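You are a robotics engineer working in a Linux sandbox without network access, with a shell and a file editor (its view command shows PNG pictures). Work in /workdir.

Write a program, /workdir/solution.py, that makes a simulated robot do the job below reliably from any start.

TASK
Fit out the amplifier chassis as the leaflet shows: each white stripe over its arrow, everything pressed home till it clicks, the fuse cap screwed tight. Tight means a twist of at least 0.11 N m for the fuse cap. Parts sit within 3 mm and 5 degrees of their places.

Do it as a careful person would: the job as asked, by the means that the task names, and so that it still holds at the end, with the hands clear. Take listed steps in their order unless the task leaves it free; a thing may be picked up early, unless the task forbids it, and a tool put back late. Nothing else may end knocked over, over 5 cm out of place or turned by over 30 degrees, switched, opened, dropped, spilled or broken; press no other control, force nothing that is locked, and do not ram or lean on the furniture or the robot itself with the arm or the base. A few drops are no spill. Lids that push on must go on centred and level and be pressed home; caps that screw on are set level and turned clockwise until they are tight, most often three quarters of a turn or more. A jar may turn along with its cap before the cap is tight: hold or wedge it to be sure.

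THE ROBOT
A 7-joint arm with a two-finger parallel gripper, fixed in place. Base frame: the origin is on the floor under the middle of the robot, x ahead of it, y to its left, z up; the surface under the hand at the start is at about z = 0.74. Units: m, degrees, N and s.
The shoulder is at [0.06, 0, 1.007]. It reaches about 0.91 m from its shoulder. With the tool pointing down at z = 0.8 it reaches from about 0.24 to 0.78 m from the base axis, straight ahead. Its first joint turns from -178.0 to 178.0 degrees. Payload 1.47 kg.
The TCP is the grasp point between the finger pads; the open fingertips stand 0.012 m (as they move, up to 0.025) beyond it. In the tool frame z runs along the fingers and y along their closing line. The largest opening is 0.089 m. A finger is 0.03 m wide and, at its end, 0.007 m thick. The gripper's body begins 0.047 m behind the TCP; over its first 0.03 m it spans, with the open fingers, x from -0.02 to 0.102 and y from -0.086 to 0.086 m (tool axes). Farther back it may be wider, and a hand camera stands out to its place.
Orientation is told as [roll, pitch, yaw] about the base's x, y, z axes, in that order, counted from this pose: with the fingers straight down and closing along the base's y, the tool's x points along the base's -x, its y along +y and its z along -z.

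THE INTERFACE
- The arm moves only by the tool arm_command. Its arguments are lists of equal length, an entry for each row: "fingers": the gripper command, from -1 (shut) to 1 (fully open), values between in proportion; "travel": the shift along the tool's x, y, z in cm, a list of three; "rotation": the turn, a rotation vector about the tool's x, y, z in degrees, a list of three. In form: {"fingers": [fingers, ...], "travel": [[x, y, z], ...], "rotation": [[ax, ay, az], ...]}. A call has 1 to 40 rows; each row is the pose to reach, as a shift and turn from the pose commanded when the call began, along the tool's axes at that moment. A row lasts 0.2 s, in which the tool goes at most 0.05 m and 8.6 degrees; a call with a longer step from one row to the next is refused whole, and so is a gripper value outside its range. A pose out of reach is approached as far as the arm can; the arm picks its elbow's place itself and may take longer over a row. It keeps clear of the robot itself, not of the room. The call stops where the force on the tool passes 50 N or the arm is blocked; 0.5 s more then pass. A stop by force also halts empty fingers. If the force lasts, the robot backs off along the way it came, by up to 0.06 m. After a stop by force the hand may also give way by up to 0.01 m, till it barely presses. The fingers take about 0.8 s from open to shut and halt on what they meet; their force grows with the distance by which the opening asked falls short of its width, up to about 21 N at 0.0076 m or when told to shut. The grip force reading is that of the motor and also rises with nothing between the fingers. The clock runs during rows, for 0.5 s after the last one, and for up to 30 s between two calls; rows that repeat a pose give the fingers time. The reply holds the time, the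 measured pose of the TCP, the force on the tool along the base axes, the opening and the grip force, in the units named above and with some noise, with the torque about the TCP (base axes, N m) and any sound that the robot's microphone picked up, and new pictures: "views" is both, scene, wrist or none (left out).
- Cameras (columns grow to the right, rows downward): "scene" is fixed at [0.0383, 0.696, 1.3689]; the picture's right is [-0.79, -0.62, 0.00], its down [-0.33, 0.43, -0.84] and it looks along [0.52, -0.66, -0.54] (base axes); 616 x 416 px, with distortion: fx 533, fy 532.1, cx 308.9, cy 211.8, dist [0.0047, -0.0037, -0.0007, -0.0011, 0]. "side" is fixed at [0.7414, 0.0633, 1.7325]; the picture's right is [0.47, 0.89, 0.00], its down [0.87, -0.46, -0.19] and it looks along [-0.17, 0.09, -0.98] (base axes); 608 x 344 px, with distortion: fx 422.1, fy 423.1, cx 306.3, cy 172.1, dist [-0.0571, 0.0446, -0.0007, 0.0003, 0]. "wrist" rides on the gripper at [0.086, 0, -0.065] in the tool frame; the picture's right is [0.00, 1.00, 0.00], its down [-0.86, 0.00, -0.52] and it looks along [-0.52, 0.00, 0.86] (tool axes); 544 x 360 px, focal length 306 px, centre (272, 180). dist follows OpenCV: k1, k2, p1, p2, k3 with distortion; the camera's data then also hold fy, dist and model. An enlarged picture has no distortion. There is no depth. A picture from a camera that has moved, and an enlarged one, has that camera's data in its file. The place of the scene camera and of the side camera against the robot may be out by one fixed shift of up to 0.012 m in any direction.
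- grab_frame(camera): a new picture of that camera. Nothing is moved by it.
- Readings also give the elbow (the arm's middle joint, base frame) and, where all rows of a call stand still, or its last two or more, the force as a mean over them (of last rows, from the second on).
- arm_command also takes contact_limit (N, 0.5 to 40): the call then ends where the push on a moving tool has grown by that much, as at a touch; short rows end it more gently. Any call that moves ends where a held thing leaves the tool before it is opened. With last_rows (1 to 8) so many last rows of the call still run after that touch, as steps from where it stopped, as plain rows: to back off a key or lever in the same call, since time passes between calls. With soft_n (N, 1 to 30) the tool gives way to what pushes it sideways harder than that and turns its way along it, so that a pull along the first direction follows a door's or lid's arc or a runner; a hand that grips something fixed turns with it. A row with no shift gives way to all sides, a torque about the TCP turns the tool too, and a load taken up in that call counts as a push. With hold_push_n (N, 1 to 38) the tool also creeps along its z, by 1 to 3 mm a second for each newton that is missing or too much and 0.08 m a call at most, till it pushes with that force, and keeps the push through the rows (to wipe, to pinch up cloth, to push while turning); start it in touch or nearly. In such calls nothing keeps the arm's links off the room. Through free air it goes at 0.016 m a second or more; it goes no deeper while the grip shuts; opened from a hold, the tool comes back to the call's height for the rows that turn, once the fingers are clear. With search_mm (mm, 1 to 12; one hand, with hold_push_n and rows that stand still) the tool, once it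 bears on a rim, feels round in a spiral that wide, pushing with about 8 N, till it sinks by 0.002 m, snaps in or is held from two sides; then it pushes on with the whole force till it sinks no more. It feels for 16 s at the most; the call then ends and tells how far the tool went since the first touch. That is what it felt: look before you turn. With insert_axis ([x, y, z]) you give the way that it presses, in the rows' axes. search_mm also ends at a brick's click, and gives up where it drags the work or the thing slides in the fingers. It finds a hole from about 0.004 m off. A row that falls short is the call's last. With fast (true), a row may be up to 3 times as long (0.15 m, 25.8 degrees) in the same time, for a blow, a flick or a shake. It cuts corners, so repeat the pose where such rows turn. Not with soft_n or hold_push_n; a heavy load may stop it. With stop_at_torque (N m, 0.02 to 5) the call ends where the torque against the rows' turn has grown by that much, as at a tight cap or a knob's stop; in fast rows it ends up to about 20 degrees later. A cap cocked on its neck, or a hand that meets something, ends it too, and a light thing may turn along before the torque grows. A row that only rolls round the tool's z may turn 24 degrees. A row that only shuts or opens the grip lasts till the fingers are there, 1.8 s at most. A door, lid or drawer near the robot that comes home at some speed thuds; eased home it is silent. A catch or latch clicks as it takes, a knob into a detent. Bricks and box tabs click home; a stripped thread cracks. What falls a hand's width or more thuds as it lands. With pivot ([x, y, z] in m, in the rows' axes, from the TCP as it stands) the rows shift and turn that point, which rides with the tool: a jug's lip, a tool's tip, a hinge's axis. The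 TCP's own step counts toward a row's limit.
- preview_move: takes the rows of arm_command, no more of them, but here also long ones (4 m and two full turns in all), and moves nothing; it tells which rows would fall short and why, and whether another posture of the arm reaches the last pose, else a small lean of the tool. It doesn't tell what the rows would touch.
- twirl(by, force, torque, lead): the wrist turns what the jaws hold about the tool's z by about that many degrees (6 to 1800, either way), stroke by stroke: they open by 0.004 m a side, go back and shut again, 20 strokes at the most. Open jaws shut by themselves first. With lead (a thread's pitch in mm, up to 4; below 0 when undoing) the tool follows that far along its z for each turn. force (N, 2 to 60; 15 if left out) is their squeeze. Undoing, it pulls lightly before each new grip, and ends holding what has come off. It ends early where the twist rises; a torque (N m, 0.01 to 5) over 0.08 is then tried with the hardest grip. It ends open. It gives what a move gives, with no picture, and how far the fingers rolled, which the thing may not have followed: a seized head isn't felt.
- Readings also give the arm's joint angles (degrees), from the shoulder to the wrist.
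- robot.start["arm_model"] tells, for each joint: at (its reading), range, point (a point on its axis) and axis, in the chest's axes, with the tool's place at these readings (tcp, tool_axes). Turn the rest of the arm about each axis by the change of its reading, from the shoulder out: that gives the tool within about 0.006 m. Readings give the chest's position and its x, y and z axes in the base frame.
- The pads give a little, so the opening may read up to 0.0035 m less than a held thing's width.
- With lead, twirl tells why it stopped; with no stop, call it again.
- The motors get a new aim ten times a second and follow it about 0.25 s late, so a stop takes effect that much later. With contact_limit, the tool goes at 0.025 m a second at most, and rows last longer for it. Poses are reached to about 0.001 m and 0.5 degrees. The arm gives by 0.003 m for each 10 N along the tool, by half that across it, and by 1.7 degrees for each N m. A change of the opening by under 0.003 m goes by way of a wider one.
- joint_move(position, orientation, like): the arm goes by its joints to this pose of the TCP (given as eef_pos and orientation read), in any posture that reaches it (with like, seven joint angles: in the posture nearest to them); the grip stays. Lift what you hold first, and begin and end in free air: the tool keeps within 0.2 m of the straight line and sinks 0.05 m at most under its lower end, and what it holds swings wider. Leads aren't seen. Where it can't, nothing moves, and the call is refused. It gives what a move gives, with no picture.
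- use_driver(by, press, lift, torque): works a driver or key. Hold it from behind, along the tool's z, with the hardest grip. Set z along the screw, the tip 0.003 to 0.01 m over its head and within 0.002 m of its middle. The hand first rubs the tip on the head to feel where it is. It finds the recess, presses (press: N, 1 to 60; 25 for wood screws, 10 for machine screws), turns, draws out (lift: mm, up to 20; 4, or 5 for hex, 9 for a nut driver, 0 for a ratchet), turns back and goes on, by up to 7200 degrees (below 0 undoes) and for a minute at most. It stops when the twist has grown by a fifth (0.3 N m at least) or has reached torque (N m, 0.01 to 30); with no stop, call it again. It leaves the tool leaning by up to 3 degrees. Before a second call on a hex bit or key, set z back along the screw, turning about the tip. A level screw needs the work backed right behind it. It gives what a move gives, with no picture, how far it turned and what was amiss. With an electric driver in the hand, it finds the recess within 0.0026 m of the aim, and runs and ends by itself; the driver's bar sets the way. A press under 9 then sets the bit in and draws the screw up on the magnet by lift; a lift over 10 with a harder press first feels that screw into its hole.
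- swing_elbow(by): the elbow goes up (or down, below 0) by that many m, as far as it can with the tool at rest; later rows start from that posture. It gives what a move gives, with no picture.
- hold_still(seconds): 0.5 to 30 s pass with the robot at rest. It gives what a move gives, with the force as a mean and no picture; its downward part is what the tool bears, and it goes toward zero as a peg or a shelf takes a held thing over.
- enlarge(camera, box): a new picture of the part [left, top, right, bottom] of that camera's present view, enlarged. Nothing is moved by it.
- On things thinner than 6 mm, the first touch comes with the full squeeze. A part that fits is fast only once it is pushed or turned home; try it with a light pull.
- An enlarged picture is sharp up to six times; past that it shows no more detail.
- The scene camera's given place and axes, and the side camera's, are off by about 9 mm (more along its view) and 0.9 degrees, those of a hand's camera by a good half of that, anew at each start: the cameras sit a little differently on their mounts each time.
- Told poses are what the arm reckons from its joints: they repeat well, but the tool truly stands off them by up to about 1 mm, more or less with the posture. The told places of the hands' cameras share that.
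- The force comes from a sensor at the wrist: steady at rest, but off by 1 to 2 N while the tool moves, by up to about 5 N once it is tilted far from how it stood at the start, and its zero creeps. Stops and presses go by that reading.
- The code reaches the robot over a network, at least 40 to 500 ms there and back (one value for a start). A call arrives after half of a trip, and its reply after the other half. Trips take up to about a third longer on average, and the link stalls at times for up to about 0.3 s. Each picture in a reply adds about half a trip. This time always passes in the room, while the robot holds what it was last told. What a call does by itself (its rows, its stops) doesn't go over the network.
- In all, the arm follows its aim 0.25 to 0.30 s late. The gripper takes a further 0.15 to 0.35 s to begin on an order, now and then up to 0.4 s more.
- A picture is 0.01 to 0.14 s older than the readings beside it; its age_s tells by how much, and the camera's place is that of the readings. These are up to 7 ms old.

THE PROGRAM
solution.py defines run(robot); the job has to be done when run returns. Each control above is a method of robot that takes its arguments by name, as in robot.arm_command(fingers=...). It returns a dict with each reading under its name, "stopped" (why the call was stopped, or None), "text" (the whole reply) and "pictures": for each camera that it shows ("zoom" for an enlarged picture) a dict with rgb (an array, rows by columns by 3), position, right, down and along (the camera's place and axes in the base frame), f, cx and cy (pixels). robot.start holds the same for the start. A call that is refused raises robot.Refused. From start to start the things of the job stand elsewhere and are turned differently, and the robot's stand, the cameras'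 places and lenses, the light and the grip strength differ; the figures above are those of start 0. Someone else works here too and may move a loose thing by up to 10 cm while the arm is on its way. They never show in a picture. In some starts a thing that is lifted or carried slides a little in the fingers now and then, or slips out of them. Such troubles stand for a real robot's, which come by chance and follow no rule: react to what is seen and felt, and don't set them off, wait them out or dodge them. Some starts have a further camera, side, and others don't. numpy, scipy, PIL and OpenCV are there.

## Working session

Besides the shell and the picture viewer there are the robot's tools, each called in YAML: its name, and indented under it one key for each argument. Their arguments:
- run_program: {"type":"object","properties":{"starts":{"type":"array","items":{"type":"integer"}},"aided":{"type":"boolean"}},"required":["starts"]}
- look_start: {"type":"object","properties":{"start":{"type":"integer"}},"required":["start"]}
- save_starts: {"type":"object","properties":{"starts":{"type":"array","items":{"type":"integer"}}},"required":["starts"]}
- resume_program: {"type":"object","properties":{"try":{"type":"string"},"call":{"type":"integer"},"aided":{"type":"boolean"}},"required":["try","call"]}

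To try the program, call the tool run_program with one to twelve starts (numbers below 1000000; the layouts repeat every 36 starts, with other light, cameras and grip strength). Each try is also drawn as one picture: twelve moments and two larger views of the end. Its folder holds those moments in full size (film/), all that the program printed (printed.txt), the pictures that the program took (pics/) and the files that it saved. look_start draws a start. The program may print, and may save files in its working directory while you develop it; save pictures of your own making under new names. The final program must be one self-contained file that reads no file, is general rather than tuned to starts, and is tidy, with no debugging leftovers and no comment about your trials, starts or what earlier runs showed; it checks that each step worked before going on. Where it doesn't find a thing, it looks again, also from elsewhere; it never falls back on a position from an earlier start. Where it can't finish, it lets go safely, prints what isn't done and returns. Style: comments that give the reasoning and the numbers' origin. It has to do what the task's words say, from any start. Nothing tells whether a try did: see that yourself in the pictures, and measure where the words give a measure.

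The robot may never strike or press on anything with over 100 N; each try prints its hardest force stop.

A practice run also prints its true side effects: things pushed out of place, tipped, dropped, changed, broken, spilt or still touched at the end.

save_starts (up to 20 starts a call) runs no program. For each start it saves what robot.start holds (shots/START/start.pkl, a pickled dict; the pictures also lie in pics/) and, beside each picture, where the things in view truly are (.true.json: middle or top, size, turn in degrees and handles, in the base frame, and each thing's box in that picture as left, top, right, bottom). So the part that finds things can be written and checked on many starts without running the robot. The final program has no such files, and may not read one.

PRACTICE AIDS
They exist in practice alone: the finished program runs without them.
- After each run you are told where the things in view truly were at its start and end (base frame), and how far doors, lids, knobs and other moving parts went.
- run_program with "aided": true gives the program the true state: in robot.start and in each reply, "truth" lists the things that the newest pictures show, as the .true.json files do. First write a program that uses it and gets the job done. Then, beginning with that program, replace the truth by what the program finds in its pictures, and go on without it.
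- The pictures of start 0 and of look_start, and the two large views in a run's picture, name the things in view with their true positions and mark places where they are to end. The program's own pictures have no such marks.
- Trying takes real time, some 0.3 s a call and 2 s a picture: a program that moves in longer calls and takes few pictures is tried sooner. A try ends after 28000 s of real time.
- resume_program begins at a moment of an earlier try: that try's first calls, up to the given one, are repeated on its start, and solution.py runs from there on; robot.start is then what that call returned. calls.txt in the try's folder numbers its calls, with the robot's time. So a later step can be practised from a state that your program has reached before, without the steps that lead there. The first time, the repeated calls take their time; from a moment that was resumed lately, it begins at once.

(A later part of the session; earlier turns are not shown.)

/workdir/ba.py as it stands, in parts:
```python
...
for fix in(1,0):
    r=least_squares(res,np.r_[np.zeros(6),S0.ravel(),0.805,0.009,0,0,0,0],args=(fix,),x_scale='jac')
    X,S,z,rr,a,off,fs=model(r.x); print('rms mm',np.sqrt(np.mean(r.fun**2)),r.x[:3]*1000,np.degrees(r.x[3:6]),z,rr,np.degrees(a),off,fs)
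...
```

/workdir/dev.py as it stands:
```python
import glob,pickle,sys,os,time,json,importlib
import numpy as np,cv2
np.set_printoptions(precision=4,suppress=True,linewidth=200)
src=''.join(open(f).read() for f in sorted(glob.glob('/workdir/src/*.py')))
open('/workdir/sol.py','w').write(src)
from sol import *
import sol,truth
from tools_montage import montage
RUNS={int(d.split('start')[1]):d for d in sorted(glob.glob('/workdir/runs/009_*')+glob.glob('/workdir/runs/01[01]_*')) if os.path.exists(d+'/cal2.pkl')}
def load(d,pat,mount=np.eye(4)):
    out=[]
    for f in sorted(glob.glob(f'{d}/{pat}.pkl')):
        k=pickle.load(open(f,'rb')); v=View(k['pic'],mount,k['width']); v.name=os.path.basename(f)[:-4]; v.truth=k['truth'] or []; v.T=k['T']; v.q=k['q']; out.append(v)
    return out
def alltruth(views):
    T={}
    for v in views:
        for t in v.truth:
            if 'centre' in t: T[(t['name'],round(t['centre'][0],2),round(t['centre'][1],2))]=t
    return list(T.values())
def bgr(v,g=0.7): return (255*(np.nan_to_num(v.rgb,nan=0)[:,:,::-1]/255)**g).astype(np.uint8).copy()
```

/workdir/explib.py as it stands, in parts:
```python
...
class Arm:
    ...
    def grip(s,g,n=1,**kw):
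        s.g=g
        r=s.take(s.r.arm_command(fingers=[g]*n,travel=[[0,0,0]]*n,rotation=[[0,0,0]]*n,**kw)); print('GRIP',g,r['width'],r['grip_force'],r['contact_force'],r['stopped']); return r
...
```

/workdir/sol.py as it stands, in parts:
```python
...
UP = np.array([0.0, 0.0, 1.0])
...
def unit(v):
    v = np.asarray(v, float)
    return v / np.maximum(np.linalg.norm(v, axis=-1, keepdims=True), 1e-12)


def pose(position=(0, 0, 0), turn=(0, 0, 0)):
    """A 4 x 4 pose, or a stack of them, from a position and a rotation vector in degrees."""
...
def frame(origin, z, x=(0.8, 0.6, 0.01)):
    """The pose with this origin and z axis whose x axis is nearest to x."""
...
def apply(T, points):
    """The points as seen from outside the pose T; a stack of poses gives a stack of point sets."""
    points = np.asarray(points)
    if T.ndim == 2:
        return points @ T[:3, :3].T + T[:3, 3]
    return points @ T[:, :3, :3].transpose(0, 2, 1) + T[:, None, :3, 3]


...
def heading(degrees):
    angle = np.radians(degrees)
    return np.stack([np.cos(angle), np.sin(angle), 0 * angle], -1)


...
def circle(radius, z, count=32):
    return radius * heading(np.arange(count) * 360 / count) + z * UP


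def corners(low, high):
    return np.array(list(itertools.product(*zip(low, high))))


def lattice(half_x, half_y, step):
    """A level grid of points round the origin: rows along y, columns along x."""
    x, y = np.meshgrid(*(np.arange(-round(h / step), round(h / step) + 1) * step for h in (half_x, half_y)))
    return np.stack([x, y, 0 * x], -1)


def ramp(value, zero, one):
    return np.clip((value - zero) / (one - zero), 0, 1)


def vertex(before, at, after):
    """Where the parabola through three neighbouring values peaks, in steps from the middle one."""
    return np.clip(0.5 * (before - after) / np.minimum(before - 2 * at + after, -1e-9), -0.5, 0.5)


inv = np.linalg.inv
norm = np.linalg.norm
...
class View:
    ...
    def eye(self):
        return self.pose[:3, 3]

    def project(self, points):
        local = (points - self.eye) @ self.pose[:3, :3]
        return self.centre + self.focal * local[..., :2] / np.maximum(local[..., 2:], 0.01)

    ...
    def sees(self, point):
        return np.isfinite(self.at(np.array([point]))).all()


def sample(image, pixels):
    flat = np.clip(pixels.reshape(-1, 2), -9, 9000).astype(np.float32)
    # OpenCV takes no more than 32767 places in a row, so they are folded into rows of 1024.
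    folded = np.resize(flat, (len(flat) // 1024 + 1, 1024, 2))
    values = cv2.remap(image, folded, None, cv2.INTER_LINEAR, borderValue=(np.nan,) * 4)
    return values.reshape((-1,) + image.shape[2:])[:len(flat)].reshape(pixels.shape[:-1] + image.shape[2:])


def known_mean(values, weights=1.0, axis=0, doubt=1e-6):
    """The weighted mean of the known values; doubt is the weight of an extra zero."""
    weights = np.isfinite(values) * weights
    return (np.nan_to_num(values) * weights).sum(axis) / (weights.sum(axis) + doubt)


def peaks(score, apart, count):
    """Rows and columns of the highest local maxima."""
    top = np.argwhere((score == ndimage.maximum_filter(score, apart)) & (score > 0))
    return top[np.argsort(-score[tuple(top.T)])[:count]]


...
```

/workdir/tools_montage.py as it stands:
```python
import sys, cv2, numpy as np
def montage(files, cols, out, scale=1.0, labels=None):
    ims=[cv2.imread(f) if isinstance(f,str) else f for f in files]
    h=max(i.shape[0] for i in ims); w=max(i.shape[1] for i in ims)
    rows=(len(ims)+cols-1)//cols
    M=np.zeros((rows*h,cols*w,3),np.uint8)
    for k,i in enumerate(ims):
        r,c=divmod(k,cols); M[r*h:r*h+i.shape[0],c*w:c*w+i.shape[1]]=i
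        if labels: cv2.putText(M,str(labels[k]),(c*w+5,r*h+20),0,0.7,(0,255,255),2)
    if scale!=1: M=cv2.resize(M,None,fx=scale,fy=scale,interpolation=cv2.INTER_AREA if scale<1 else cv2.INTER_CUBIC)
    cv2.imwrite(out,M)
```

View /workdir/tmp/a.png

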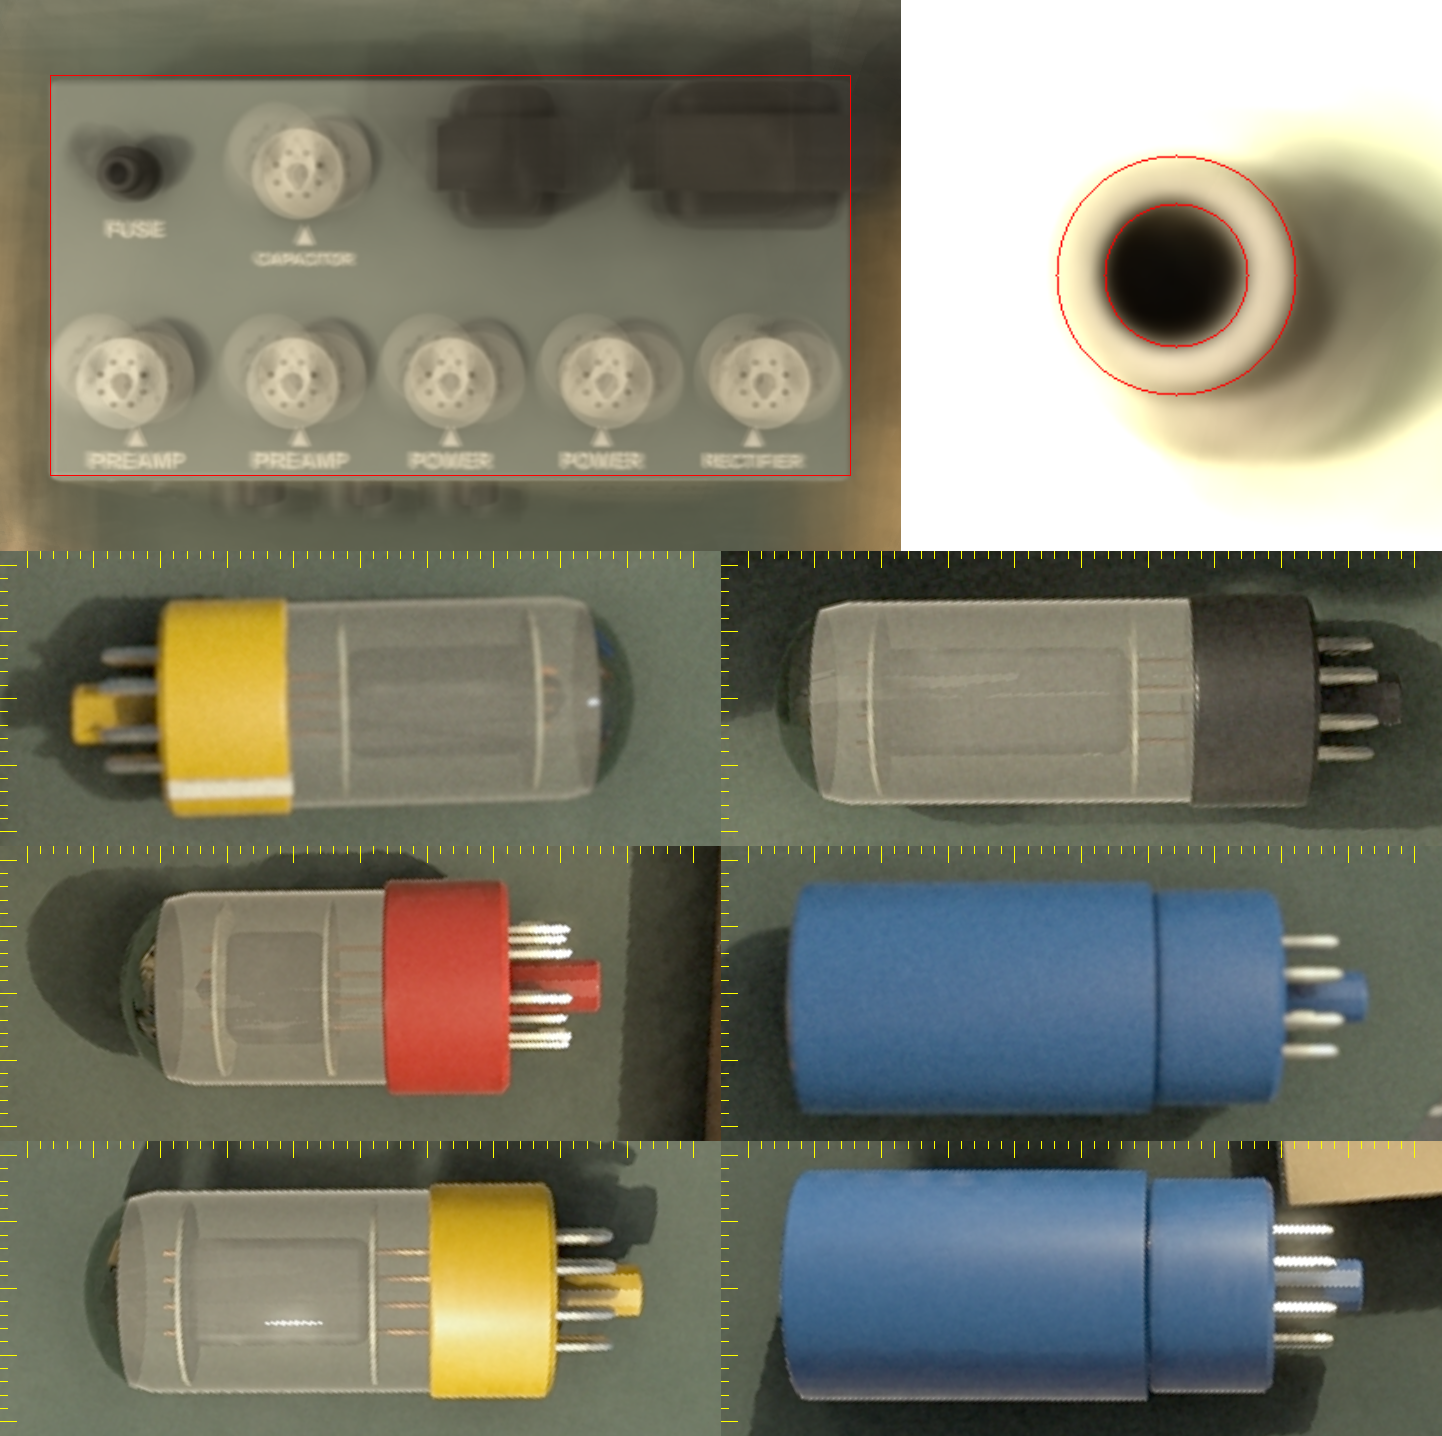

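```bash
cd /workdir; cat >> src/b_model.py <<'E'
HOLDER = np.array([-0.125, 0.04, 0.0775])
CHASSIS_BOXES = [((-0.16, -0.082, 0), (0.16, 0.078, 0.055)),  # the case
                 ((-0.10, -0.098, 0), (0.03, -0.082, 0.04)),  # its knobs
                 ((-0.006, 0.016, 0), (0.046, 0.072, 0.102)),  # the two transformers
                 ((0.072, 0.010, 0), (0.146, 0.075, 0.116))]

# The wooden stands lie along their y. One has a small hole for the fuse in place of its first valve hole.
STAND_HALF, STAND_TOP = (0.027, 0.135), 0.018
STAND_HOLES = (-0.1, -0.0333, 0.0, 0.0333, 0.1)
HOLE_RADIUS = 0.011


class Kind:
    """A kind of part. All are round about their z axis, with the origin at the foot.

    bands: from the foot up, each a colour and its outline as (height, radius) pairs in mm.
    grip: the stretch of heights that the pads may hold.
    """

    def __init__(self, name, bands, grip, keyed=False, discs=()):
        self.name, self.keyed, self.grip = name, keyed, np.array(grip) / 1000
        self.bands = [(colour, np.array(outline) / 1000) for colour, outline in bands]
        self.profile = np.vstack([outline for _, outline in self.bands])
        self.length, self.radius = self.profile.max(0)
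        self.width = 2 * self.radius_at(self.grip.mean())
        # The edges that show in a picture: each band's silhouette, and some flat circles on top.
        shapes = [outline for colour, outline in self.bands if colour != "pins"]
        shapes += [np.array([[self.length, radius / 1000]]) for radius in discs]
        self.shapes = [np.vstack([circle(r, z, 48) for z, r in outline]) for outline in shapes]

    def radius_at(self, height):
        return np.interp(height, *self.profile.T, left=0, right=0)

    def middle(self, where):
        return apply(where, self.length / 2 * UP)


PINS = ("pins", [(0, 4), (3.9, 4), (4, 10), (13.5, 10)])
BASE = [(13.5, 16), (31.5, 16)]


def valve(name, colour, length, radius):
    glass = [(31.5, radius), (length - 10, radius), (length - 6, radius - 1.3)]
    dome = [glass[-1], (length - 3, 0.7 * radius), (length - 1, 0.42 * radius), (length, 1)]
    return Kind(name, [PINS, (colour, BASE), ("glass", glass), ("mirror", dome)], (34, length - 9), keyed=True)


FUSE = Kind("fuse", [("metal", [(0, 3.2), (6, 3.2)]), ("clear", [(6, 3), (26, 3)]),
                     ("metal", [(26, 3.2), (32, 3.2)])], (20, 32), discs=[3.2])
CAP = Kind("fuse cap", [("black", [(0, 12.5), (25, 12.5)])], (6, 25), discs=[12.5])
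CAPACITOR = Kind("capacitor", [PINS, ("blue", BASE), ("blue", [(31.5, 17), (84, 17)])], (34, 83), keyed=True, discs=[16.5])
SHORT = valve("short valve", "red", 71.3, 14.5)
TALL = valve("tall valve", "black", 93.3, 15)
RECTIFIER = valve("rectifier", "yellow", 83.3, 15)
SHIELD = Kind("shield", [("mirror", [(0, 20.3), (78, 20.3)])], (25, 78), discs=[20, 8])
E
cat > src/d_part.py <<'E'


# ---------------------------------------------------------------- finding parts

def tones(view):
    """Brightness, greenness and warmth of each pixel, as logarithms, so that shade changes only the first."""
    if "tones" not in view.layers:
        red, green, blue = np.log(view.rgb + 6).transpose(2, 0, 1)
        view.layers["tones"] = np.dstack([cv2.GaussianBlur((red + green + blue) / 3, (3, 3), 0.6),
                                          cv2.GaussianBlur(green - (red + blue) / 2, (5, 5), 1.0),
                                          cv2.GaussianBlur(red - blue, (5, 5), 1.0)])
    return view.layers["tones"]


def outline(view, kind, where, spacing):
    """Points along the part's visible edges, in its own frame, with their normals in the picture."""
    points, normals = [], []
    scale = view.focal / norm(view.eye - kind.middle(where))
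    for shape in kind.shapes:
        pixels = view.project(apply(where, shape))
        loop = cv2.convexHull(pixels.astype(np.float32), returnPoints=False)[:, 0]
        loop = np.r_[loop, loop[0]]
        sides = np.diff(pixels[loop], axis=0)
        way = np.r_[0, np.cumsum(norm(sides, axis=1))]
        stops = np.arange(0, way[-1], spacing * scale)
        points.append(np.column_stack([np.interp(stops, way, column) for column in shape[loop].T]))
        normals.append(unit(sides[np.searchsorted(way, stops, "right") - 1] @ [[0, -1], [1, 0]]))
    points, normals = np.vstack(points), np.vstack(normals)
    # An edge is hidden where the line from it to the camera runs through the part itself.
    sight = points + np.multiply.outer(np.geomspace(0.001, 0.08, 14), unit(apply(inv(where), view.eye) - points))
    hidden = (norm(sight[..., :2], axis=-1) < kind.radius_at(sight[..., 2]) - 0.0005).any(0)
    return points[~hidden], normals[~hidden]


def nearest_edges(view, points, normals, reach):
    """For each point of the room: the nearest clear edge along its normal, and how clear it is (0 to 1, or NaN)."""
    pixels = view.project(points)
    span = max(reach * view.focal / norm(view.eye - points.mean(0)), 2.0)
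    offsets = np.linspace(-span, span, 2 * int(min(span, 10)) + 5)
    line = pixels[:, None] + offsets[:, None] * normals[:, None]
    across, along = normals[:, None] * max(0.8, span / 10), normals[:, None] @ [[0, -1], [1, 0]]
    change = sum(sample(tones(view), line + across + k * along) - sample(tones(view), line - across + k * along)
                 for k in (-1.5, 0, 1.5)) / 3
    # Hue counts for more than brightness, since shadows have edges too.
    contrast = norm(change * (1, 3, 1), axis=-1)
    seen = np.isfinite(contrast[:, len(offsets) // 2])
    contrast = np.nan_to_num(contrast, nan=9.0)
    before, at, after = contrast[:, :-2], contrast[:, 1:-1], contrast[:, 2:]
    clear = np.where((at >= before) & (at > after) & (at < 9), at**2 / (at**2 + 0.12**2), 0)
    best = (clear * np.exp(-0.7 * (offsets[1:-1] / span)**2)).argmax(1)
    pick = np.arange(len(points)), best
    shift = offsets[best + 1] + vertex(before[pick], at[pick], after[pick]) * (offsets[1] - offsets[0])
    return pixels + shift[:, None] * normals, np.where(seen, clear[pick], np.nan)


def fit_part(views, kind, guess, doubt, reaches):
    """Pulls the part's outline onto the edges in the pictures. Returns the pose and the share of outline found.

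    doubt: how far the guess may be off along its x, y, z (mm) and about its x, y (degrees).
    reaches: how far to look for edges in each round (mm).
    """
    centre = pose(kind.length / 2 * UP)

    def placed(x):
        return guess @ centre @ pose(x[..., :3] / 1000, x[..., 3:] @ np.eye(2, 3)) @ inv(centre)

    x, share = np.zeros(5), 0.0
    for reach in reaches:
        nudged = placed(x + np.eye(6, 5, -1) * 0.1)
        slopes, errors, clear = [], [], []
        for view in views:
            points, normals = outline(view, kind, nudged[0], min(0.0025, kind.radius / 3))
            room = apply(nudged, points)
            edges, strength = nearest_edges(view, room[0], normals, reach / 1000)
            millimetres = norm(view.eye - room[0], axis=1) / view.focal * 1000
            gaps = ((edges - view.project(room)) * normals).sum(-1) * millimetres
            slopes.append((gaps[0] - gaps[1:]).T / 0.1)
            errors.append(gaps[0])
            clear.append(strength)
        slopes, errors, clear = map(np.concatenate, (slopes, errors, clear))
        step = np.zeros(5)
        for _ in range(5):
            # Neighbouring points share their errors, so each counts as if it were good to 2 mm only.
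            weights = np.nan_to_num(clear) / (1 + ((errors - slopes @ step) / (0.15 + reach / 5))**2) / 2**2
            prior = 1 / np.square(doubt)
            step = np.linalg.solve(slopes.T * weights @ slopes + np.diag(prior), slopes.T * weights @ errors - prior * x)
        x = x + step
        share = known_mean(clear * ramp(abs(errors - slopes @ step), 1.0, 0.4), doubt=5)
    return placed(x), float(share)
E
cat >> dev.py <<'E'
KINDS={'fuse':FUSE,'fuse cap':CAP,'capacitor can':CAPACITOR,'short valve':SHORT,'tall valve':TALL,'rectifier valve':RECTIFIER,'valve shield':SHIELD}
def drawpart(im,v,kind,P,col=(0,0,255),s=1):
    pts,_=outline(v,kind,P,0.002)
    for u in v.project(apply(P,pts)): cv2.circle(im,tuple((((u+.5)*s-.5)*16).astype(int).tolist()),10,col,-1,cv2.LINE_AA,4)
    return im
E
cat > t_fit.py <<'E'
from dev import *
cal=pickle.load(open('tmp/cal.pkl','rb')); GT={}; stats={}; tiles=[]
for s,d in sorted(RUNS.items()):
    ch,X=cal[s]; S=load(d,'s??',X); Pv=load(d,'p*',X); GT[s]=[]
    for t in alltruth(S+Pv):
        if t['name'] not in KINDS: continue
        k=KINDS[t['name']]; c=np.array(t['centre'])
        V=[v for v in Pv if norm(v.project(c)-[272,180])<70 and norm(v.eye-c)<.3]; close=len(V)>0
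        if not V: V=sorted([v for v in S if v.sees(c)],key=lambda v:norm(v.eye-c))[:4]
        if t['tilt']<10: axes=[UP]
        else: axes=[heading(t['yaw']+a)*np.sin(np.radians(t['tilt']))+UP*np.cos(np.radians(t['tilt'])) for a in(90,-90)]
        R=[fit_part(V,k,frame(c-a*k.length/2,a,(0.01,0,1)),(3,3,2,3,3),(4,2.5,1.5,1,1)) for a in axes]
        P,sh=max(R,key=lambda r:r[1]); GT[s].append((t['name'],P,t))
        e=(k.middle(P)-c)*1000; tilt=np.degrees(np.arccos(P[2,2]))
        if close:
            stats.setdefault((k.name,t['tilt']>10),[]).append(np.r_[e,tilt-t['tilt'],sh,min(r[1] for r in R)])
            if abs(e).max()>2.6 or sh<.5 or abs(tilt-t['tilt'])>2.5: print(s,k.name,e.round(1),round(tilt,1),t['tilt'],round(sh,2),len(V))
            if s==21 or (s==26 and 10<t['tilt']<60): tiles+=[drawpart(bgr(v),v,k,P)[30:330,122:422] for v in V[:2]]
for k,v in stats.items(): print(k,len(v),np.mean(v,0).round(2),np.std(v,0).round(2))
pickle.dump(GT,open('tmp/gt.pkl','wb')); montage(tiles,6,'tmp/a.png')
E
time python3 t_fit.py
```

```text
25 shield [-0.1  1.4 -2.8] 0.5 0 0.66 2
26 tall valve [ 0.8 -0.7 -0.3] 33.7 33 0.22 2
29 shield [-0.6 -0.4 -2.9] 1.1 0 0.77 2
31 shield [-0.8  2.1 -2.7] 0.9 0 0.83 2
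('fuse', False) 24 [-0.07 -0.07 -0.41  0.63  0.74  0.74] [0.62 0.61 0.28 0.28 0.04 0.04]
('short valve', False) 46 [-0.01 -0.04 -0.88  0.46  0.88  0.88] [0.68 0.7  0.43 0.3  0.03 0.03]
('tall valve', True) 46 [ 0.13 -0.15 -0.58 -0.33  0.78  0.43] [0.82 0.87 0.61 0.48 0.1  0.06]
('rectifier', True) 24 [ 0.04 -0.18 -0.75 -0.35  0.8   0.44] [0.74 0.72 0.47 0.48 0.05 0.03]
('capacitor', True) 23 [-0.06  0.03 -0.58  0.48  0.82  0.3 ] [0.71 0.92 0.74 0.47 0.04 0.06]
('shield', False) 24 [-0.23  0.26 -2.11  0.73  0.72  0.72] [0.76 0.73 0.41 0.21 0.05 0.05]
('fuse cap', False) 24 [-0.01 -0.02 -0.74  0.49  0.65  0.65] [0.64 0.77 0.36 0.22 0.06 0.06]
('tall valve', False) 2 [-0.45 -0.1  -0.2   0.32  0.8   0.8 ] [0.48 0.15 0.33 0.17 0.01 0.01]
('short valve', True) 2 [ 0.37 -0.16 -0.87 -0.08  0.86  0.42] [0.54 0.13 0.27 0.16 0.   0.02]
('capacitor', False) 1 [-0.02 -0.67 -1.29  0.63  0.75  0.75] [0. 0. 0. 0. 0. 0.]
real	0m17.304s
user	0m15.423s
sys	0m0.784s
```

View /workdir/tmp/a.png

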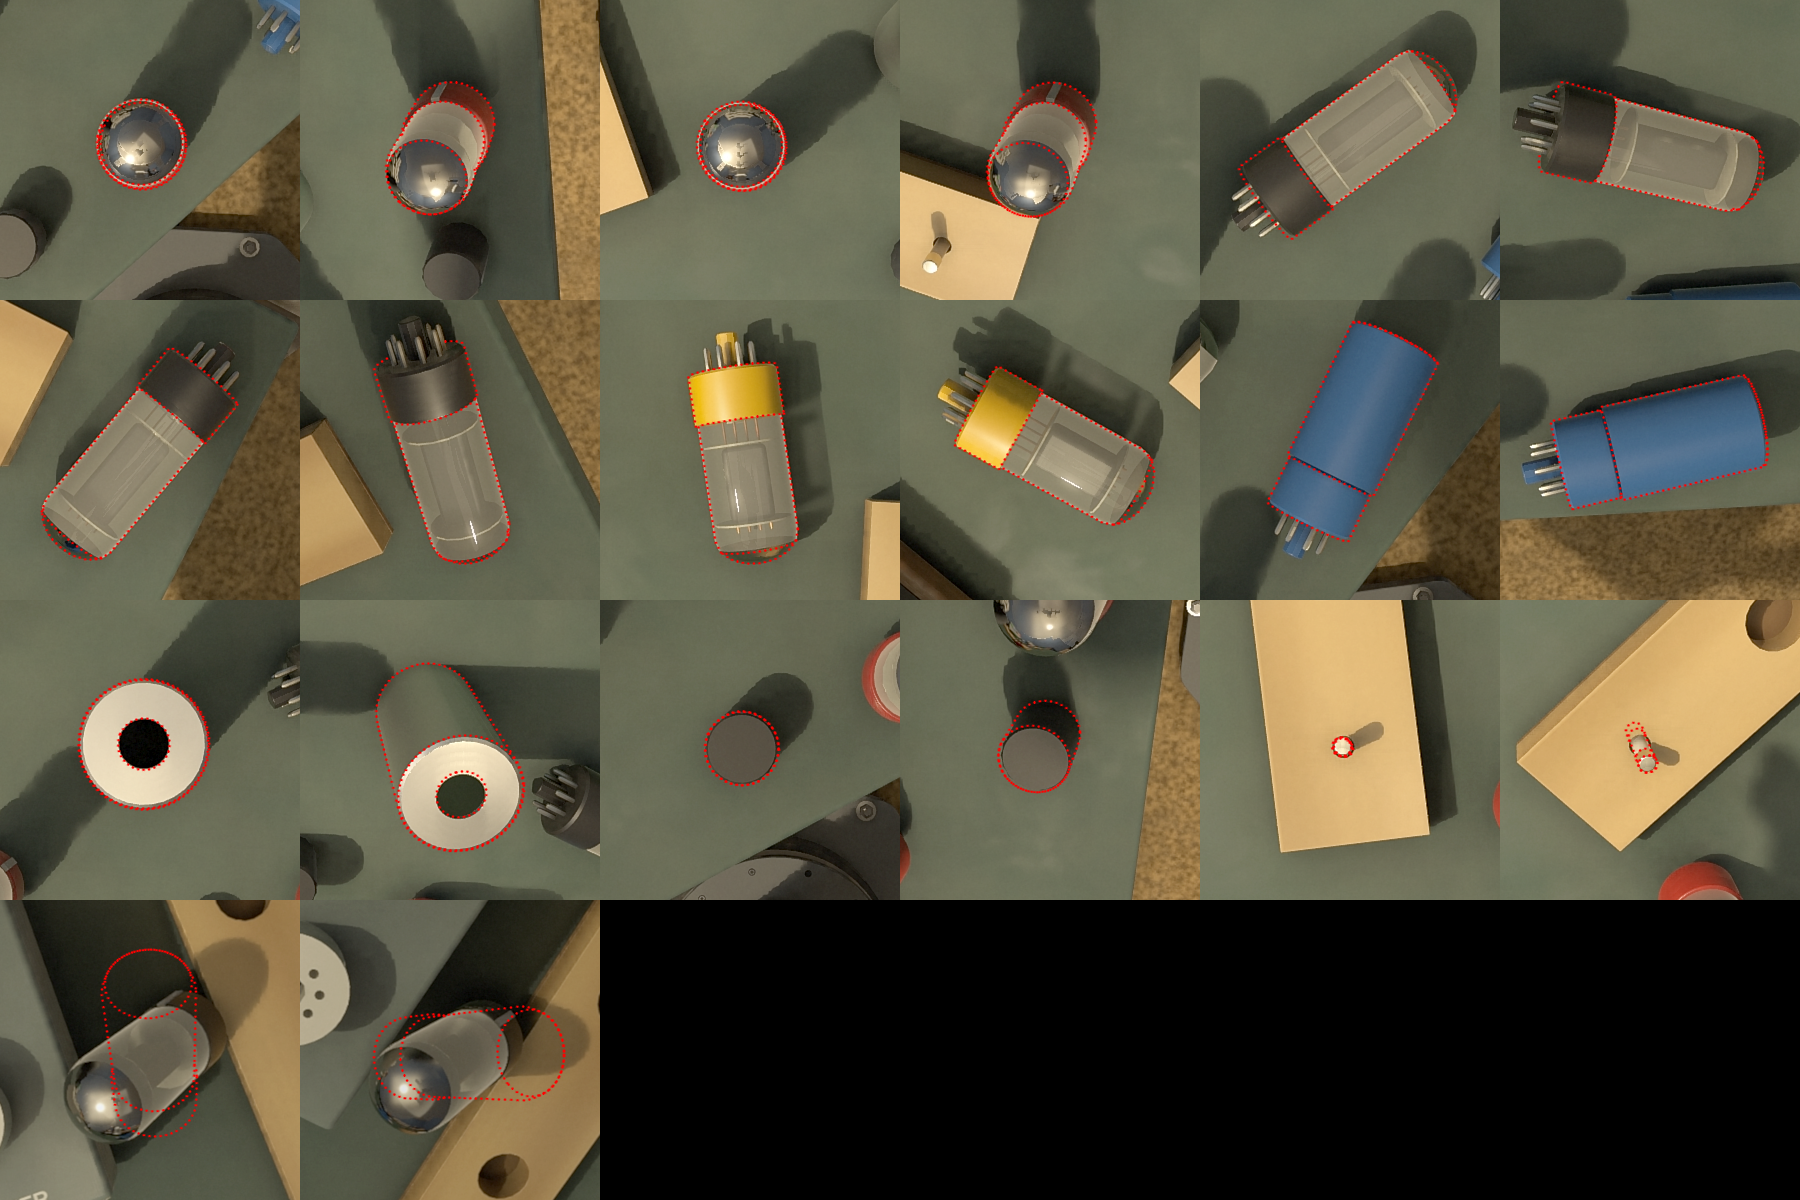

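```bash
cd /workdir; cat >> src/d_part.py <<'E'


def mat_tone(views, chassis):
    """The tones of the work mat, which is most of what lies round the chassis. All colours are told from it."""
    places = apply(chassis, lattice(0.24, 0.2, 0.01)).reshape(-1, 3)
    values = np.vstack([view.at(places, tones(view)) for view in views])
    values = values[np.isfinite(values).all(1)]
    middle = np.median(values, 0)
    for spread in (4, 2, 1, 1):
        middle = np.median(values[norm((values - middle) / (0.3, 0.04, 0.08), axis=1) < spread], 0)
    return middle
E
cat > t_col.py <<'E'
from dev import *
cal=pickle.load(open('tmp/cal.pkl','rb')); GT=pickle.load(open('tmp/gt.pkl','rb')); D={}; M={}
for s,d in sorted(RUNS.items()):
    ch,X=cal[s]; S=load(d,'s??',X); m=mat_tone(S,ch); M[s]=m
    def put(key,v,p): 
        x=v.at(np.array(p).reshape(-1,3),tones(v))-m; D.setdefault(key,[]).extend(x[np.isfinite(x).all(1)])
    for v in S:
        for name,P,t in GT[s]:
            k=KINDS[name]; e=apply(inv(P),v.eye); side=unit([e[0],e[1],0]); sn=norm(e[:2])/norm(e)
            if norm(v.eye[:2]-P[:2,3])>.28 or 10<t['tilt']<60: continue
            for c,o in k.bands:
                if c=='pins' or sn<.3: continue
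                if k is FUSE and o[0,0]<.02: continue
                z=np.linspace(o[0,0],o[-1,0],5)[1:-1]; put((c,k.name if c in('mirror','black') else '',t['tilt']>10),v,apply(P,z[:,None]*UP+side*k.radius_at(z)[:,None]))
            if t['tilt']<10: put(('top',k.name,False),v,apply(P,circle({SHIELD:.014,FUSE:.0005}.get(k,.007),k.length-(.002 if k.keyed else 0),6)))
        for t in alltruth(S):
            if t['name']=='valve stand': put(('wood','',False),v,apply(pose(np.r_[t['centre'][:2],.758],t['yaw']*UP),[[x,y,0] for x in(-.018,.018) for y in(-.065,0,.065)]))
        put(('plate','',False),v,apply(ch,[[x,0,.055] for x in(-.1,-.03)]))
print(np.mean(list(M.values()),0),np.std(list(M.values()),0),np.min(list(M.values()),0),np.max(list(M.values()),0))
for k in sorted(D):
    q=np.percentile(D[k],[3,20,50,80,97],axis=0).T.round(2); print(k,len(D[k]),*q)
pickle.dump(M,open('tmp/mat.pkl','wb'))
E
python3 t_col.py
```

```text
[4.2362 0.1565 0.2133] [0.1184 0.0191 0.0513] [4.0225 0.1003 0.0916] [4.4967 0.1804 0.3725]
('black', 'fuse cap', False) 197 [-2.05 -1.79 -1.45 -0.89 -0.69] [-0.12 -0.07 -0.04  0.01  0.07] [-0.11  0.02  0.08  0.14  0.3 ]
('black', 'tall valve', False) 9 [-1.44 -1.35 -0.73 -0.7  -0.5 ] [-0.05 -0.02  0.02  0.08  0.09] [0.45 0.6  0.76 0.89 1.  ]
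('black', 'tall valve', True) 576 [-0.89 -0.59 -0.31  0.    0.44] [-0.13 -0.12 -0.11 -0.09 -0.05] [0.01 0.05 0.08 0.1  0.14]
('blue', '', False) 44 [-0.93 -0.71 -0.1   0.06  0.78] [-0.25 -0.21 -0.16 -0.11 -0.08] [-1.12 -1.   -0.54 -0.1   0.1 ]
('blue', '', True) 564 [-0.21 -0.    0.19  0.36  0.58] [-0.18 -0.17 -0.14 -0.1  -0.07] [-1.12 -0.98 -0.83 -0.65 -0.48]
('glass', '', False) 370 [-0.22  0.02  0.19  0.35  0.47] [-0.19 -0.13 -0.09 -0.08 -0.04] [0.07 0.1  0.13 0.21 0.34]
('glass', '', True) 902 [0.01 0.19 0.3  0.4  0.53] [-0.1  -0.09 -0.09 -0.08 -0.04] [0.06 0.07 0.08 0.1  0.13]
('metal', '', False) 177 [0.05 0.21 0.35 0.53 0.84] [-0.1  -0.06 -0.04 -0.01  0.  ] [0.2  0.38 0.48 0.58 0.65]
('mirror', 'rectifier', True) 315 [-1.1  -0.68 -0.46 -0.18  0.39] [-0.13 -0.05  0.01  0.04  0.08] [-0.1   0.05  0.12  0.26  0.44]
('mirror', 'shield', False) 238 [-0.76 -0.47 -0.26 -0.1  -0.01] [-0.04 -0.01  0.01  0.05  0.09] [-0.07 -0.01  0.01  0.06  0.27]
('mirror', 'short valve', False) 333 [-0.76 -0.47 -0.07  0.44  0.96] [-0.16 -0.14 -0.12 -0.1  -0.06] [-0.32 -0.2  -0.06  0.07  0.13]
('mirror', 'short valve', True) 33 [-2.06 -1.27 -0.89 -0.65 -0.27] [-0.13 -0.04  0.02  0.04  0.08] [-0.21 -0.03  0.14  0.24  0.25]
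('mirror', 'tall valve', False) 6 [-0.4  -0.35  0.16  0.99  1.14] [-0.14 -0.12 -0.12 -0.1  -0.1 ] [-0.22 -0.07 -0.02  0.1   0.13]
('mirror', 'tall valve', True) 551 [-1.26 -0.86 -0.53 -0.24  0.26] [-0.33 -0.09 -0.02  0.03  0.08] [-0.13  0.05  0.14  0.3   0.91]
('plate', '', False) 357 [0.01 0.31 0.41 0.5  0.72] [-0.07 -0.06 -0.05 -0.04  0.  ] [-0.03 -0.01  0.    0.02  0.05]
('red', '', False) 402 [-1.5  -1.15 -0.84 -0.37 -0.11] [-0.61 -0.54 -0.45 -0.33 -0.18] [0.38 0.87 1.12 1.35 1.58]
('red', '', True) 33 [-0.1   0.05  0.18  0.39  0.52] [-0.63 -0.56 -0.46 -0.36 -0.28] [0.53 0.71 0.92 1.13 1.34]
('top', 'capacitor', False) 64 [-0.04  0.06  0.36  0.73  0.83] [-0.13 -0.12 -0.11 -0.08 -0.07] [-0.07 -0.    0.05  0.15  0.18]
('top', 'fuse', False) 612 [0.5  0.77 0.95 1.2  1.39] [-0.15 -0.11 -0.08 -0.07 -0.04] [-0.11 -0.01  0.18  0.24  0.31]
('top', 'fuse cap', False) 591 [-0.55 -0.4  -0.19  0.03  0.23] [-0.12 -0.11 -0.11 -0.1  -0.06] [0.03 0.05 0.06 0.07 0.1 ]
('top', 'shield', False) 581 [0.18 0.54 0.83 1.16 1.39] [-0.15 -0.12 -0.11 -0.1  -0.06] [-0.21 -0.05  0.01  0.05  0.07]
('top', 'short valve', False) 1065 [-0.76 -0.51 -0.13  0.38  1.04] [-0.17 -0.14 -0.13 -0.1  -0.06] [-0.3  -0.2  -0.09  0.06  0.13]
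('top', 'tall valve', False) 36 [-0.67 -0.49 -0.09  0.47  1.01] [-0.17 -0.15 -0.13 -0.11 -0.09] [-0.33 -0.23 -0.09  0.05  0.13]
('wood', '', False) 1616 [-0.03  0.38  0.56  0.74  0.87] [-0.05 -0.03 -0.01  0.    0.04] [0.41 0.56 0.62 0.68 0.74]
('yellow', '', True) 299 [0.17 0.32 0.48 0.65 0.86] [0.11 0.22 0.33 0.46 0.58] [0.76 1.08 1.35 1.63 1.89]
```

```bash
cd /workdir; python3 - <<'E'
s=open('src/b_model.py').read()
i=s.index('class Kind:')
s=s[:i]+'''class Kind:
    """A kind of part. All are round about their z axis, with the origin at the foot.

    bands: from the foot up, each a colour and its outline as (height, radius) pairs in mm.
    top: the colour seen from above, and the radii (mm) of the flat circles there.
    grip: the stretch of heights (mm) that the pads may hold.
    keyed: whether it has a white stripe, which is then on its +x side.
    """

    def __init__(self, name, bands, top, grip, keyed=False):
        self.name, self.keyed, self.grip = name, keyed, np.array(grip) / 1000
        self.bands = [(colour, np.array(outline) / 1000) for colour, outline in bands]
        self.top, *self.discs = top[0], *(radius / 1000 for radius in top[1:])
        self.profile = np.vstack([outline for _, outline in self.bands])
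        self.length, self.radius = self.profile.max(0)
        self.width = 2 * self.radius_at(self.grip.mean())
        # The edges that show in a picture are the silhouettes of these point sets.
        shapes = [outline for colour, outline in self.bands if colour != "pins"]
        shapes += [[(self.length, radius)] for radius in self.discs]
        self.shapes = [np.vstack([circle(r, z, 48) for z, r in outline]) for outline in shapes]

    def radius_at(self, height):
        return np.interp(height, *self.profile.T, left=0, right=0)

    def middle(self, where):
        return apply(where, self.length / 2 * UP)

    def foot_height(self, tilt):
        """How high the foot is over a level surface on which the part rests at this tilt."""
        return (self.profile @ (-np.cos(np.radians(tilt)), np.sin(np.radians(tilt)))).max()


def valve(name, colour, length, radius):
    glass = [(31.5, radius), (length - 10, radius), (length - 6, radius - 1.3)]
    dome = [glass[-1], (length - 3, 0.7 * radius), (length - 1, 0.42 * radius), (length, 1)]
    bands = [PINS, (colour, BASE), ("glass", glass), ("mirror", dome)]
    return Kind(name, bands, ("dome",), (34, length - 9), keyed=True)


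PINS = ("pins", [(0, 4), (3.9, 4), (4, 10), (13.5, 10)])
BASE = [(13.5, 16), (31.5, 16)]
FUSE = Kind("fuse", [("metal", [(0, 3.2), (6, 3.2)]), ("clear", [(6, 3), (26, 3)]), ("metal", [(26, 3.2), (32, 3.2)])],
            ("steel", 3.2), (20, 32))
CAP = Kind("fuse cap", [("black", [(0, 12.5), (24.5, 12.5)])], ("black", 12.5), (6, 24.5))
CAPACITOR = Kind("capacitor", [PINS, ("blue", BASE), ("blue", [(31.5, 17), (84, 17)])], ("dome", 16.5), (34, 83),
                 keyed=True)
SHORT = valve("short valve", "red", 71.3, 14.5)
TALL = valve("tall valve", "black", 93.3, 15)
RECTIFIER = valve("rectifier", "yellow", 83.3, 15)
SHIELD = Kind("shield", [("mirror", [(0, 20.3), (77, 20.3)])], ("steel", 20, 8), (25, 77))

# A hole and a stand are fitted to pictures like parts, as flat things that consist of their edges alone.
HOLE = Kind("hole", [("wood", [(0, 11)])], ("wood",), (0, 0))
STAND = Kind("stand", [("wood", [(0, 11)])], ("wood",), (0, 0))
STAND.shapes = [corners((-STAND_HALF[0], -STAND_HALF[1], 0), (*STAND_HALF, 0))]
STAND.shapes += [HOLE.shapes[0] + (0, y, 0) for y in STAND_HOLES]

# Colours as ranges of brightness, greenness and warmth (see tones) relative to the mat. They cover 95 % of what
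# each surface was measured to show under warm, cool, bright and dim light.
COLOURS = {"red": ((-1.6, 0.7), (-1, -0.25), (0.5, 3)),
           "yellow": ((-1, 1.1), (0.12, 1), (0.85, 3)),
           "blue": ((-1, 0.8), (-0.3, -0.05), (-3, -0.4)),
           "black": ((-2.5, 0.15), (-0.2, -0.075), (-0.05, 0.2)),
           "glass": ((0, 0.55), (-0.16, -0.07), (0.03, 0.25)),
           "dome": ((-0.9, 0.8), (-0.2, -0.1), (-0.4, 0.05)),
           "steel": ((0.3, 2), (-0.2, -0.07), (-0.3, 0.25)),
           "metal": ((-0.5, 2), (-0.2, -0.07), (-0.3, 0.3)),
           "wood": ((-0.6, 1.2), (-0.07, 0.06), (0.42, 0.8)),
           "mat": ((-1.5, 0.4), (-0.035, 0.08), (-0.12, 0.12))}
'''
s=s.replace("HOLE_RADIUS = 0.011\n","")
open('src/b_model.py','w').write(s)
s=open('src/d_part.py').read()
s=s.replace("about its x, y (degrees)","about them (degrees)").replace("x[..., 3:] @ np.eye(2, 3)","x[..., 3:]").replace("np.zeros(5)","np.zeros(6)").replace("np.eye(6, 5, -1)","np.eye(7, 6, -1)")
s+='''

def is_colour(values, colour):
    """How well tones, taken relative to the mat, fit a colour (0 to 1; NaN where unknown)."""
    low, high = np.array(COLOURS[colour], np.float32).T
    beyond = np.maximum(low - values, values - high) / np.float32((0.3, 0.05, 0.15))
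    return np.clip(1 - beyond, 0, 1).prod(-1)


def colour_map(views, mat, places, colour):
    """How much of this colour the pictures agree on at these places; steep lines of sight count most."""
    shown = [is_colour(view.at(places, tones(view)) - mat, colour) for view in views]
    steep = [unit(view.eye - places)[..., 2]**8 for view in views]
    return known_mean(np.array(shown), np.array(steep), doubt=0.05).astype(np.float32)


def likeness(views, mat, kind, feet, axes):
    """For each of many poses: how well the part's colours show there, and stop at its edges (0 to 1)."""
    sides = [(colour, outline) for colour, outline in kind.bands if colour in COLOURS]
    shown, weights = [], []
    for view in views:
        sight = unit(view.eye - feet - axes * kind.length / 2)
        end_on = (sight * axes).sum(-1)
        facing = unit(sight - end_on[:, None] * axes)
        across = np.cross(axes, facing)

        def share(colour, spots):
            points = [feet + z * axes + x * facing + y * across for z, x, y in spots]
            return is_colour(view.at(np.array(points), tones(view)) - mat, colour).mean(0)

        scores, areas = [], []
        for colour, outline in sides:
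            (low, radius), high = outline[0], outline[-1, 0]
            heights = np.linspace(low, high, 9)[[1, 4, 7]]
            inside = share(colour, [(z, 0.75 * radius, y * radius) for z in heights for y in (-0.65, 0.65)])
            outside = share(colour, [(z, 0, y * radius) for z in heights[::2] for y in (-1.35, 1.35)])
            scores.append(inside * (1 - 0.6 * outside))
            # A band seen nearly end on is a sliver or hidden; black is hard to tell in a part's own shade.
            areas.append(ramp(abs(end_on), 0.98, 0.6 if colour == "black" else 0.85))
        # A second circle on top is a hole, which shows another colour.
        rim = circle(kind.radius, kind.length if kind.discs else kind.length - 0.005, 8)[:, [2, 0, 1]]
        inside = share(kind.top, rim * (1, 0.68, 0.68))
        outside = share(kind.top, rim[2:7] * (1, 1.35, 1.35))
        if len(kind.discs) > 1:
            outside = np.maximum(outside, share(kind.top, rim[:1] * (1, 0, 0)))
        shown.append(scores + [inside * (1 - 0.6 * outside)])
        weights.append(areas + [ramp(end_on, 0.5, 0.9)])
    shown, weights = np.array(shown), np.array(weights)
    # Every feature that can be seen has to be there: a geometric mean.
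    evidence = np.minimum((weights * np.isfinite(shown)).sum(0), 1.5)
    return np.exp(known_mean(np.log(known_mean(shown, weights) + 0.03), evidence)) * ramp(evidence.sum(0), 0, 1)


def views_of(views, point, count):
    """The pictures taken from nearest to a point that show it."""
    return sorted((view for view in views if view.sees(point)), key=lambda view: norm(view.eye - point))[:count]


def pose_doubt(tilt):
    """How far a resting part may be from a first guess; its frame has x up if it lies, z up if it stands."""
    return (4, 4, 3, 3, 3, 0.01) if tilt < 5 else (3, 4, 4, 8, 4, 0.01) if tilt > 85 else (5, 5, 5, 10, 10, 0.01)


def search(views, mat, kind, region, rests, allowed):
    """Likely poses of a part, as (score, pose), best first.

    region: a level grid of places. rests: the (tilt, surface height) pairs to try. allowed: a test of a pose.
    Patches of the part's colours give places; colours give the direction; edges give the pose and the verdict.
    """
    step = norm(region[0, 1] - region[0, 0])
    guesses = []
    for tilt, surface in rests:
        upright = tilt % 180 == 0
        marks = [(colour, outline[:, 0].mean()) for colour, outline in kind.bands if colour in COLOURS]
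        marks = [(kind.top, kind.length - 0.002)] + marks[:1] if upright else marks[-2:]
        lean = np.radians(tilt)
        axes = heading(np.arange(0, 1 if upright else 360, 12)) * np.sin(lean) + UP * np.cos(lean)
        shifts = lattice(0.4 * kind.radius, 0.4 * kind.radius, kind.radius * (0.1 if upright else 0.2)).reshape(-1, 1, 3)
        for colour, height in marks:
            places = region + (surface + kind.foot_height(tilt) + height * np.cos(lean)) * UP
            patch = colour_map(views, mat, places, colour)
            patch = (cv2.GaussianBlur(patch, None, 0.5 * kind.radius / step)
                     - 0.8 * cv2.GaussianBlur(patch, None, 1.3 * kind.radius / step))
            for place in places[tuple(peaks(patch - 0.06, 5, 14).T)]:
                near = views_of(views, place, 6)
                feet = (place + shifts - height * axes).reshape(-1, 3)
                tried = np.tile(axes, (len(shifts), 1))
                if near:
                    score = likeness(near, mat, kind, feet, tried)
                    guess = frame(feet[score.argmax()], tried[score.argmax()], (0.01, 0, 1))
                    if score.max() > 0.2 and allowed(kind, guess):
                        guesses.append((score.max(), guess, tilt))
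    found = []
    for _, guess, tilt in sorted(guesses, key=lambda entry: -entry[0])[:14]:
        found.append(examine(views_of(views, kind.middle(guess), 6), mat, kind, guess, pose_doubt(tilt)))
    return sorted(found, key=lambda entry: -entry[0])


def examine(views, mat, kind, guess, doubt):
    """Fits a part to pictures, and scores the outcome by edges and colours together (0 to 1)."""
    reaches = np.array([5, 3, 2, 1.5, 1]) * min(1, kind.radius / 0.006)
    where, edges = fit_part(views, kind, guess, doubt, reaches)
    examine.dbg = edges, likeness(views, mat, kind, where[None, :3, 3], where[None, :3, 2])[0]
    return edges * np.sqrt(likeness(views, mat, kind, where[None, :3, 3], where[None, :3, 2])[0]), where
'''
open('src/d_part.py','w').write(s)
E
sed -i 's/(3,3,2,3,3)/(3,3,2,3,3,.01)/' t_fit.py
cat > t_search.py <<'E'
from dev import *
cal=pickle.load(open('tmp/cal.pkl','rb')); GT=pickle.load(open('tmp/gt.pkl','rb')); M=pickle.load(open('tmp/mat.pkl','rb'))
def one(s):
    d=RUNS[s]; ch,X=cal[s]; S=load(d,'s??',X); t0=time.time(); out='%d'%s; fig=[]
    region=lattice(.48,.48,.004)+np.r_[ch[:2,3],0]
    def allowed(k,P):
        c=apply(inv(ch),k.middle(P)); return not(abs(c[0])<.16 and -.1<c[1]<.08) and .24<norm(k.middle(P)[:2]-[.06,0])<.93
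    for name,k in KINDS.items():
        if k is FUSE: continue
        R=search(S,M[s],k,region,[(0,.741)]+([(90,.74)] if k.keyed else []),allowed)
        G=[P for n,P,t in GT[s] if n==name]
        ok=lambda P,g: norm(k.middle(P)-k.middle(g))<.006 and P[:3,2]@g[:3,2]>.99
        best=[max([sc for sc,P in R if ok(P,g)]+[0]) for g in G]
        F=[(sc,P) for sc,P in R if all(norm(k.middle(P)-k.middle(g))>.03 for g in G)]
        N=[(sc,P) for sc,P in R if not any(ok(P,g) for g in G) and any(norm(k.middle(P)-k.middle(g))<=.03 for g in G)]
        f=max([sc for sc,P in F]+[0]); n=max([sc for sc,P in N]+[0])
        out+=' | %s %s f%02d n%02d%s'%(name[:5],'/'.join('%02d'%(100*b) for b in best),100*f,100*n,'!!' if min(best)<f+.08 else '')
    return out+' %.0fs'%(time.time()-t0)
if __name__=='__main__':
    cv2.setNumThreads(1)
    from multiprocessing import Pool
    with Pool(2) as p:
        for o in p.imap(one,[int(a) for a in sys.argv[1:]] or sorted(RUNS)): print(o,flush=True)
E
export OMP_NUM_THREADS=1 OPENBLAS_NUM_THREADS=1; time python3 t_search.py
```

```text
0 | fuse  30 f22 n00 | capac 24 f17 n10!! | short 59/49 f14 n00 | tall  47/53 f23 n00 | recti 41 f15 n00 | valve 46 f12 n00 6s
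1 | fuse  36 f23 n00 | capac 33 f18 n00 | short 44/43 f18 n10 | tall  49/33 f29 n16!! | recti 53 f17 n00 | valve 41 f19 n00 7s
2 | fuse  39 f20 n00 | capac 50 f24 n44 | short 53/57 f18 n00 | tall  43/43 f19 n00 | recti 60 f27 n00 | valve 53 f14 n00 6s
3 | fuse  31 f24 n00!! | capac 61 f27 n28 | short 55/58 f19 n00 | tall  57/53 f22 n00 | recti 61 f20 n00 | valve 55 f10 n00 6s
4 | fuse  39 f23 n00 | capac 27 f14 n41 | short 43/42 f16 n00 | tall  43/41 f19 n32 | recti 38 f20 n00 | valve 53 f08 n00 7s
5 | fuse  53 f28 n00 | capac 40 f19 n39 | short 00/00 f20 n00!! | tall  62/40 f24 n00 | recti 50 f23 n00 | valve 53 f12 n00 7s
6 | fuse  33 f24 n00 | capac 54 f13 n32 | short 43/51 f17 n12 | tall  42/37 f22 n22 | recti 43 f18 n00 | valve 54 f12 n00 7smultiprocessing.pool.RemoteTraceback: 
"""
Traceback (most recent call last):
  File "/workdir/t_search.py", line 10, in one
    R=search(S,M[s],k,region,[(0,.741)]+([(90,.74)] if k.keyed else []),allowed)
  File "/workdir/sol.py", line 556, in search
    found.append(examine(views_of(views, kind.middle(guess), 6), mat, kind, guess, pose_doubt(tilt)))
                 ~~~~~~~^^^^^^^^^^^^^^^^^^^^^^^^^^^^^^^^^^^^^^^^^^^^^^^^^^^^^^^^^^^^^^^^^^^^^^^^^^^^
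  File "/workdir/sol.py", line 563, in examine
    where, edges = fit_part(views, kind, guess, doubt, reaches)
                   ~~~~~~~~^^^^^^^^^^^^^^^^^^^^^^^^^^^^^^^^^^^^
  File "/workdir/sol.py", line 441, in fit_part
    slopes, errors, clear = map(np.concatenate, (slopes, errors, clear))
    ^^^^^^^^^^^^^^^^^^^^^
ValueError: need at least one array to concatenate
"""

The above exception was the direct cause of the following exception:

Traceback (most recent call last):
  File "/workdir/t_search.py", line 23, in <module>
    for o in p.imap(one,[int(a) for a in sys.argv[1:]] or sorted(RUNS)): print(o,flush=True)
             ~~~~~~^^^^^^^^^^^^^^^^^^^^^^^^^^^^^^^^^^^^^^^^^^^^^^^^^^^^
ValueError: need at least one array to concatenate

real	0m27.019s
user	0m50.696s
sys	0m1.181s
```

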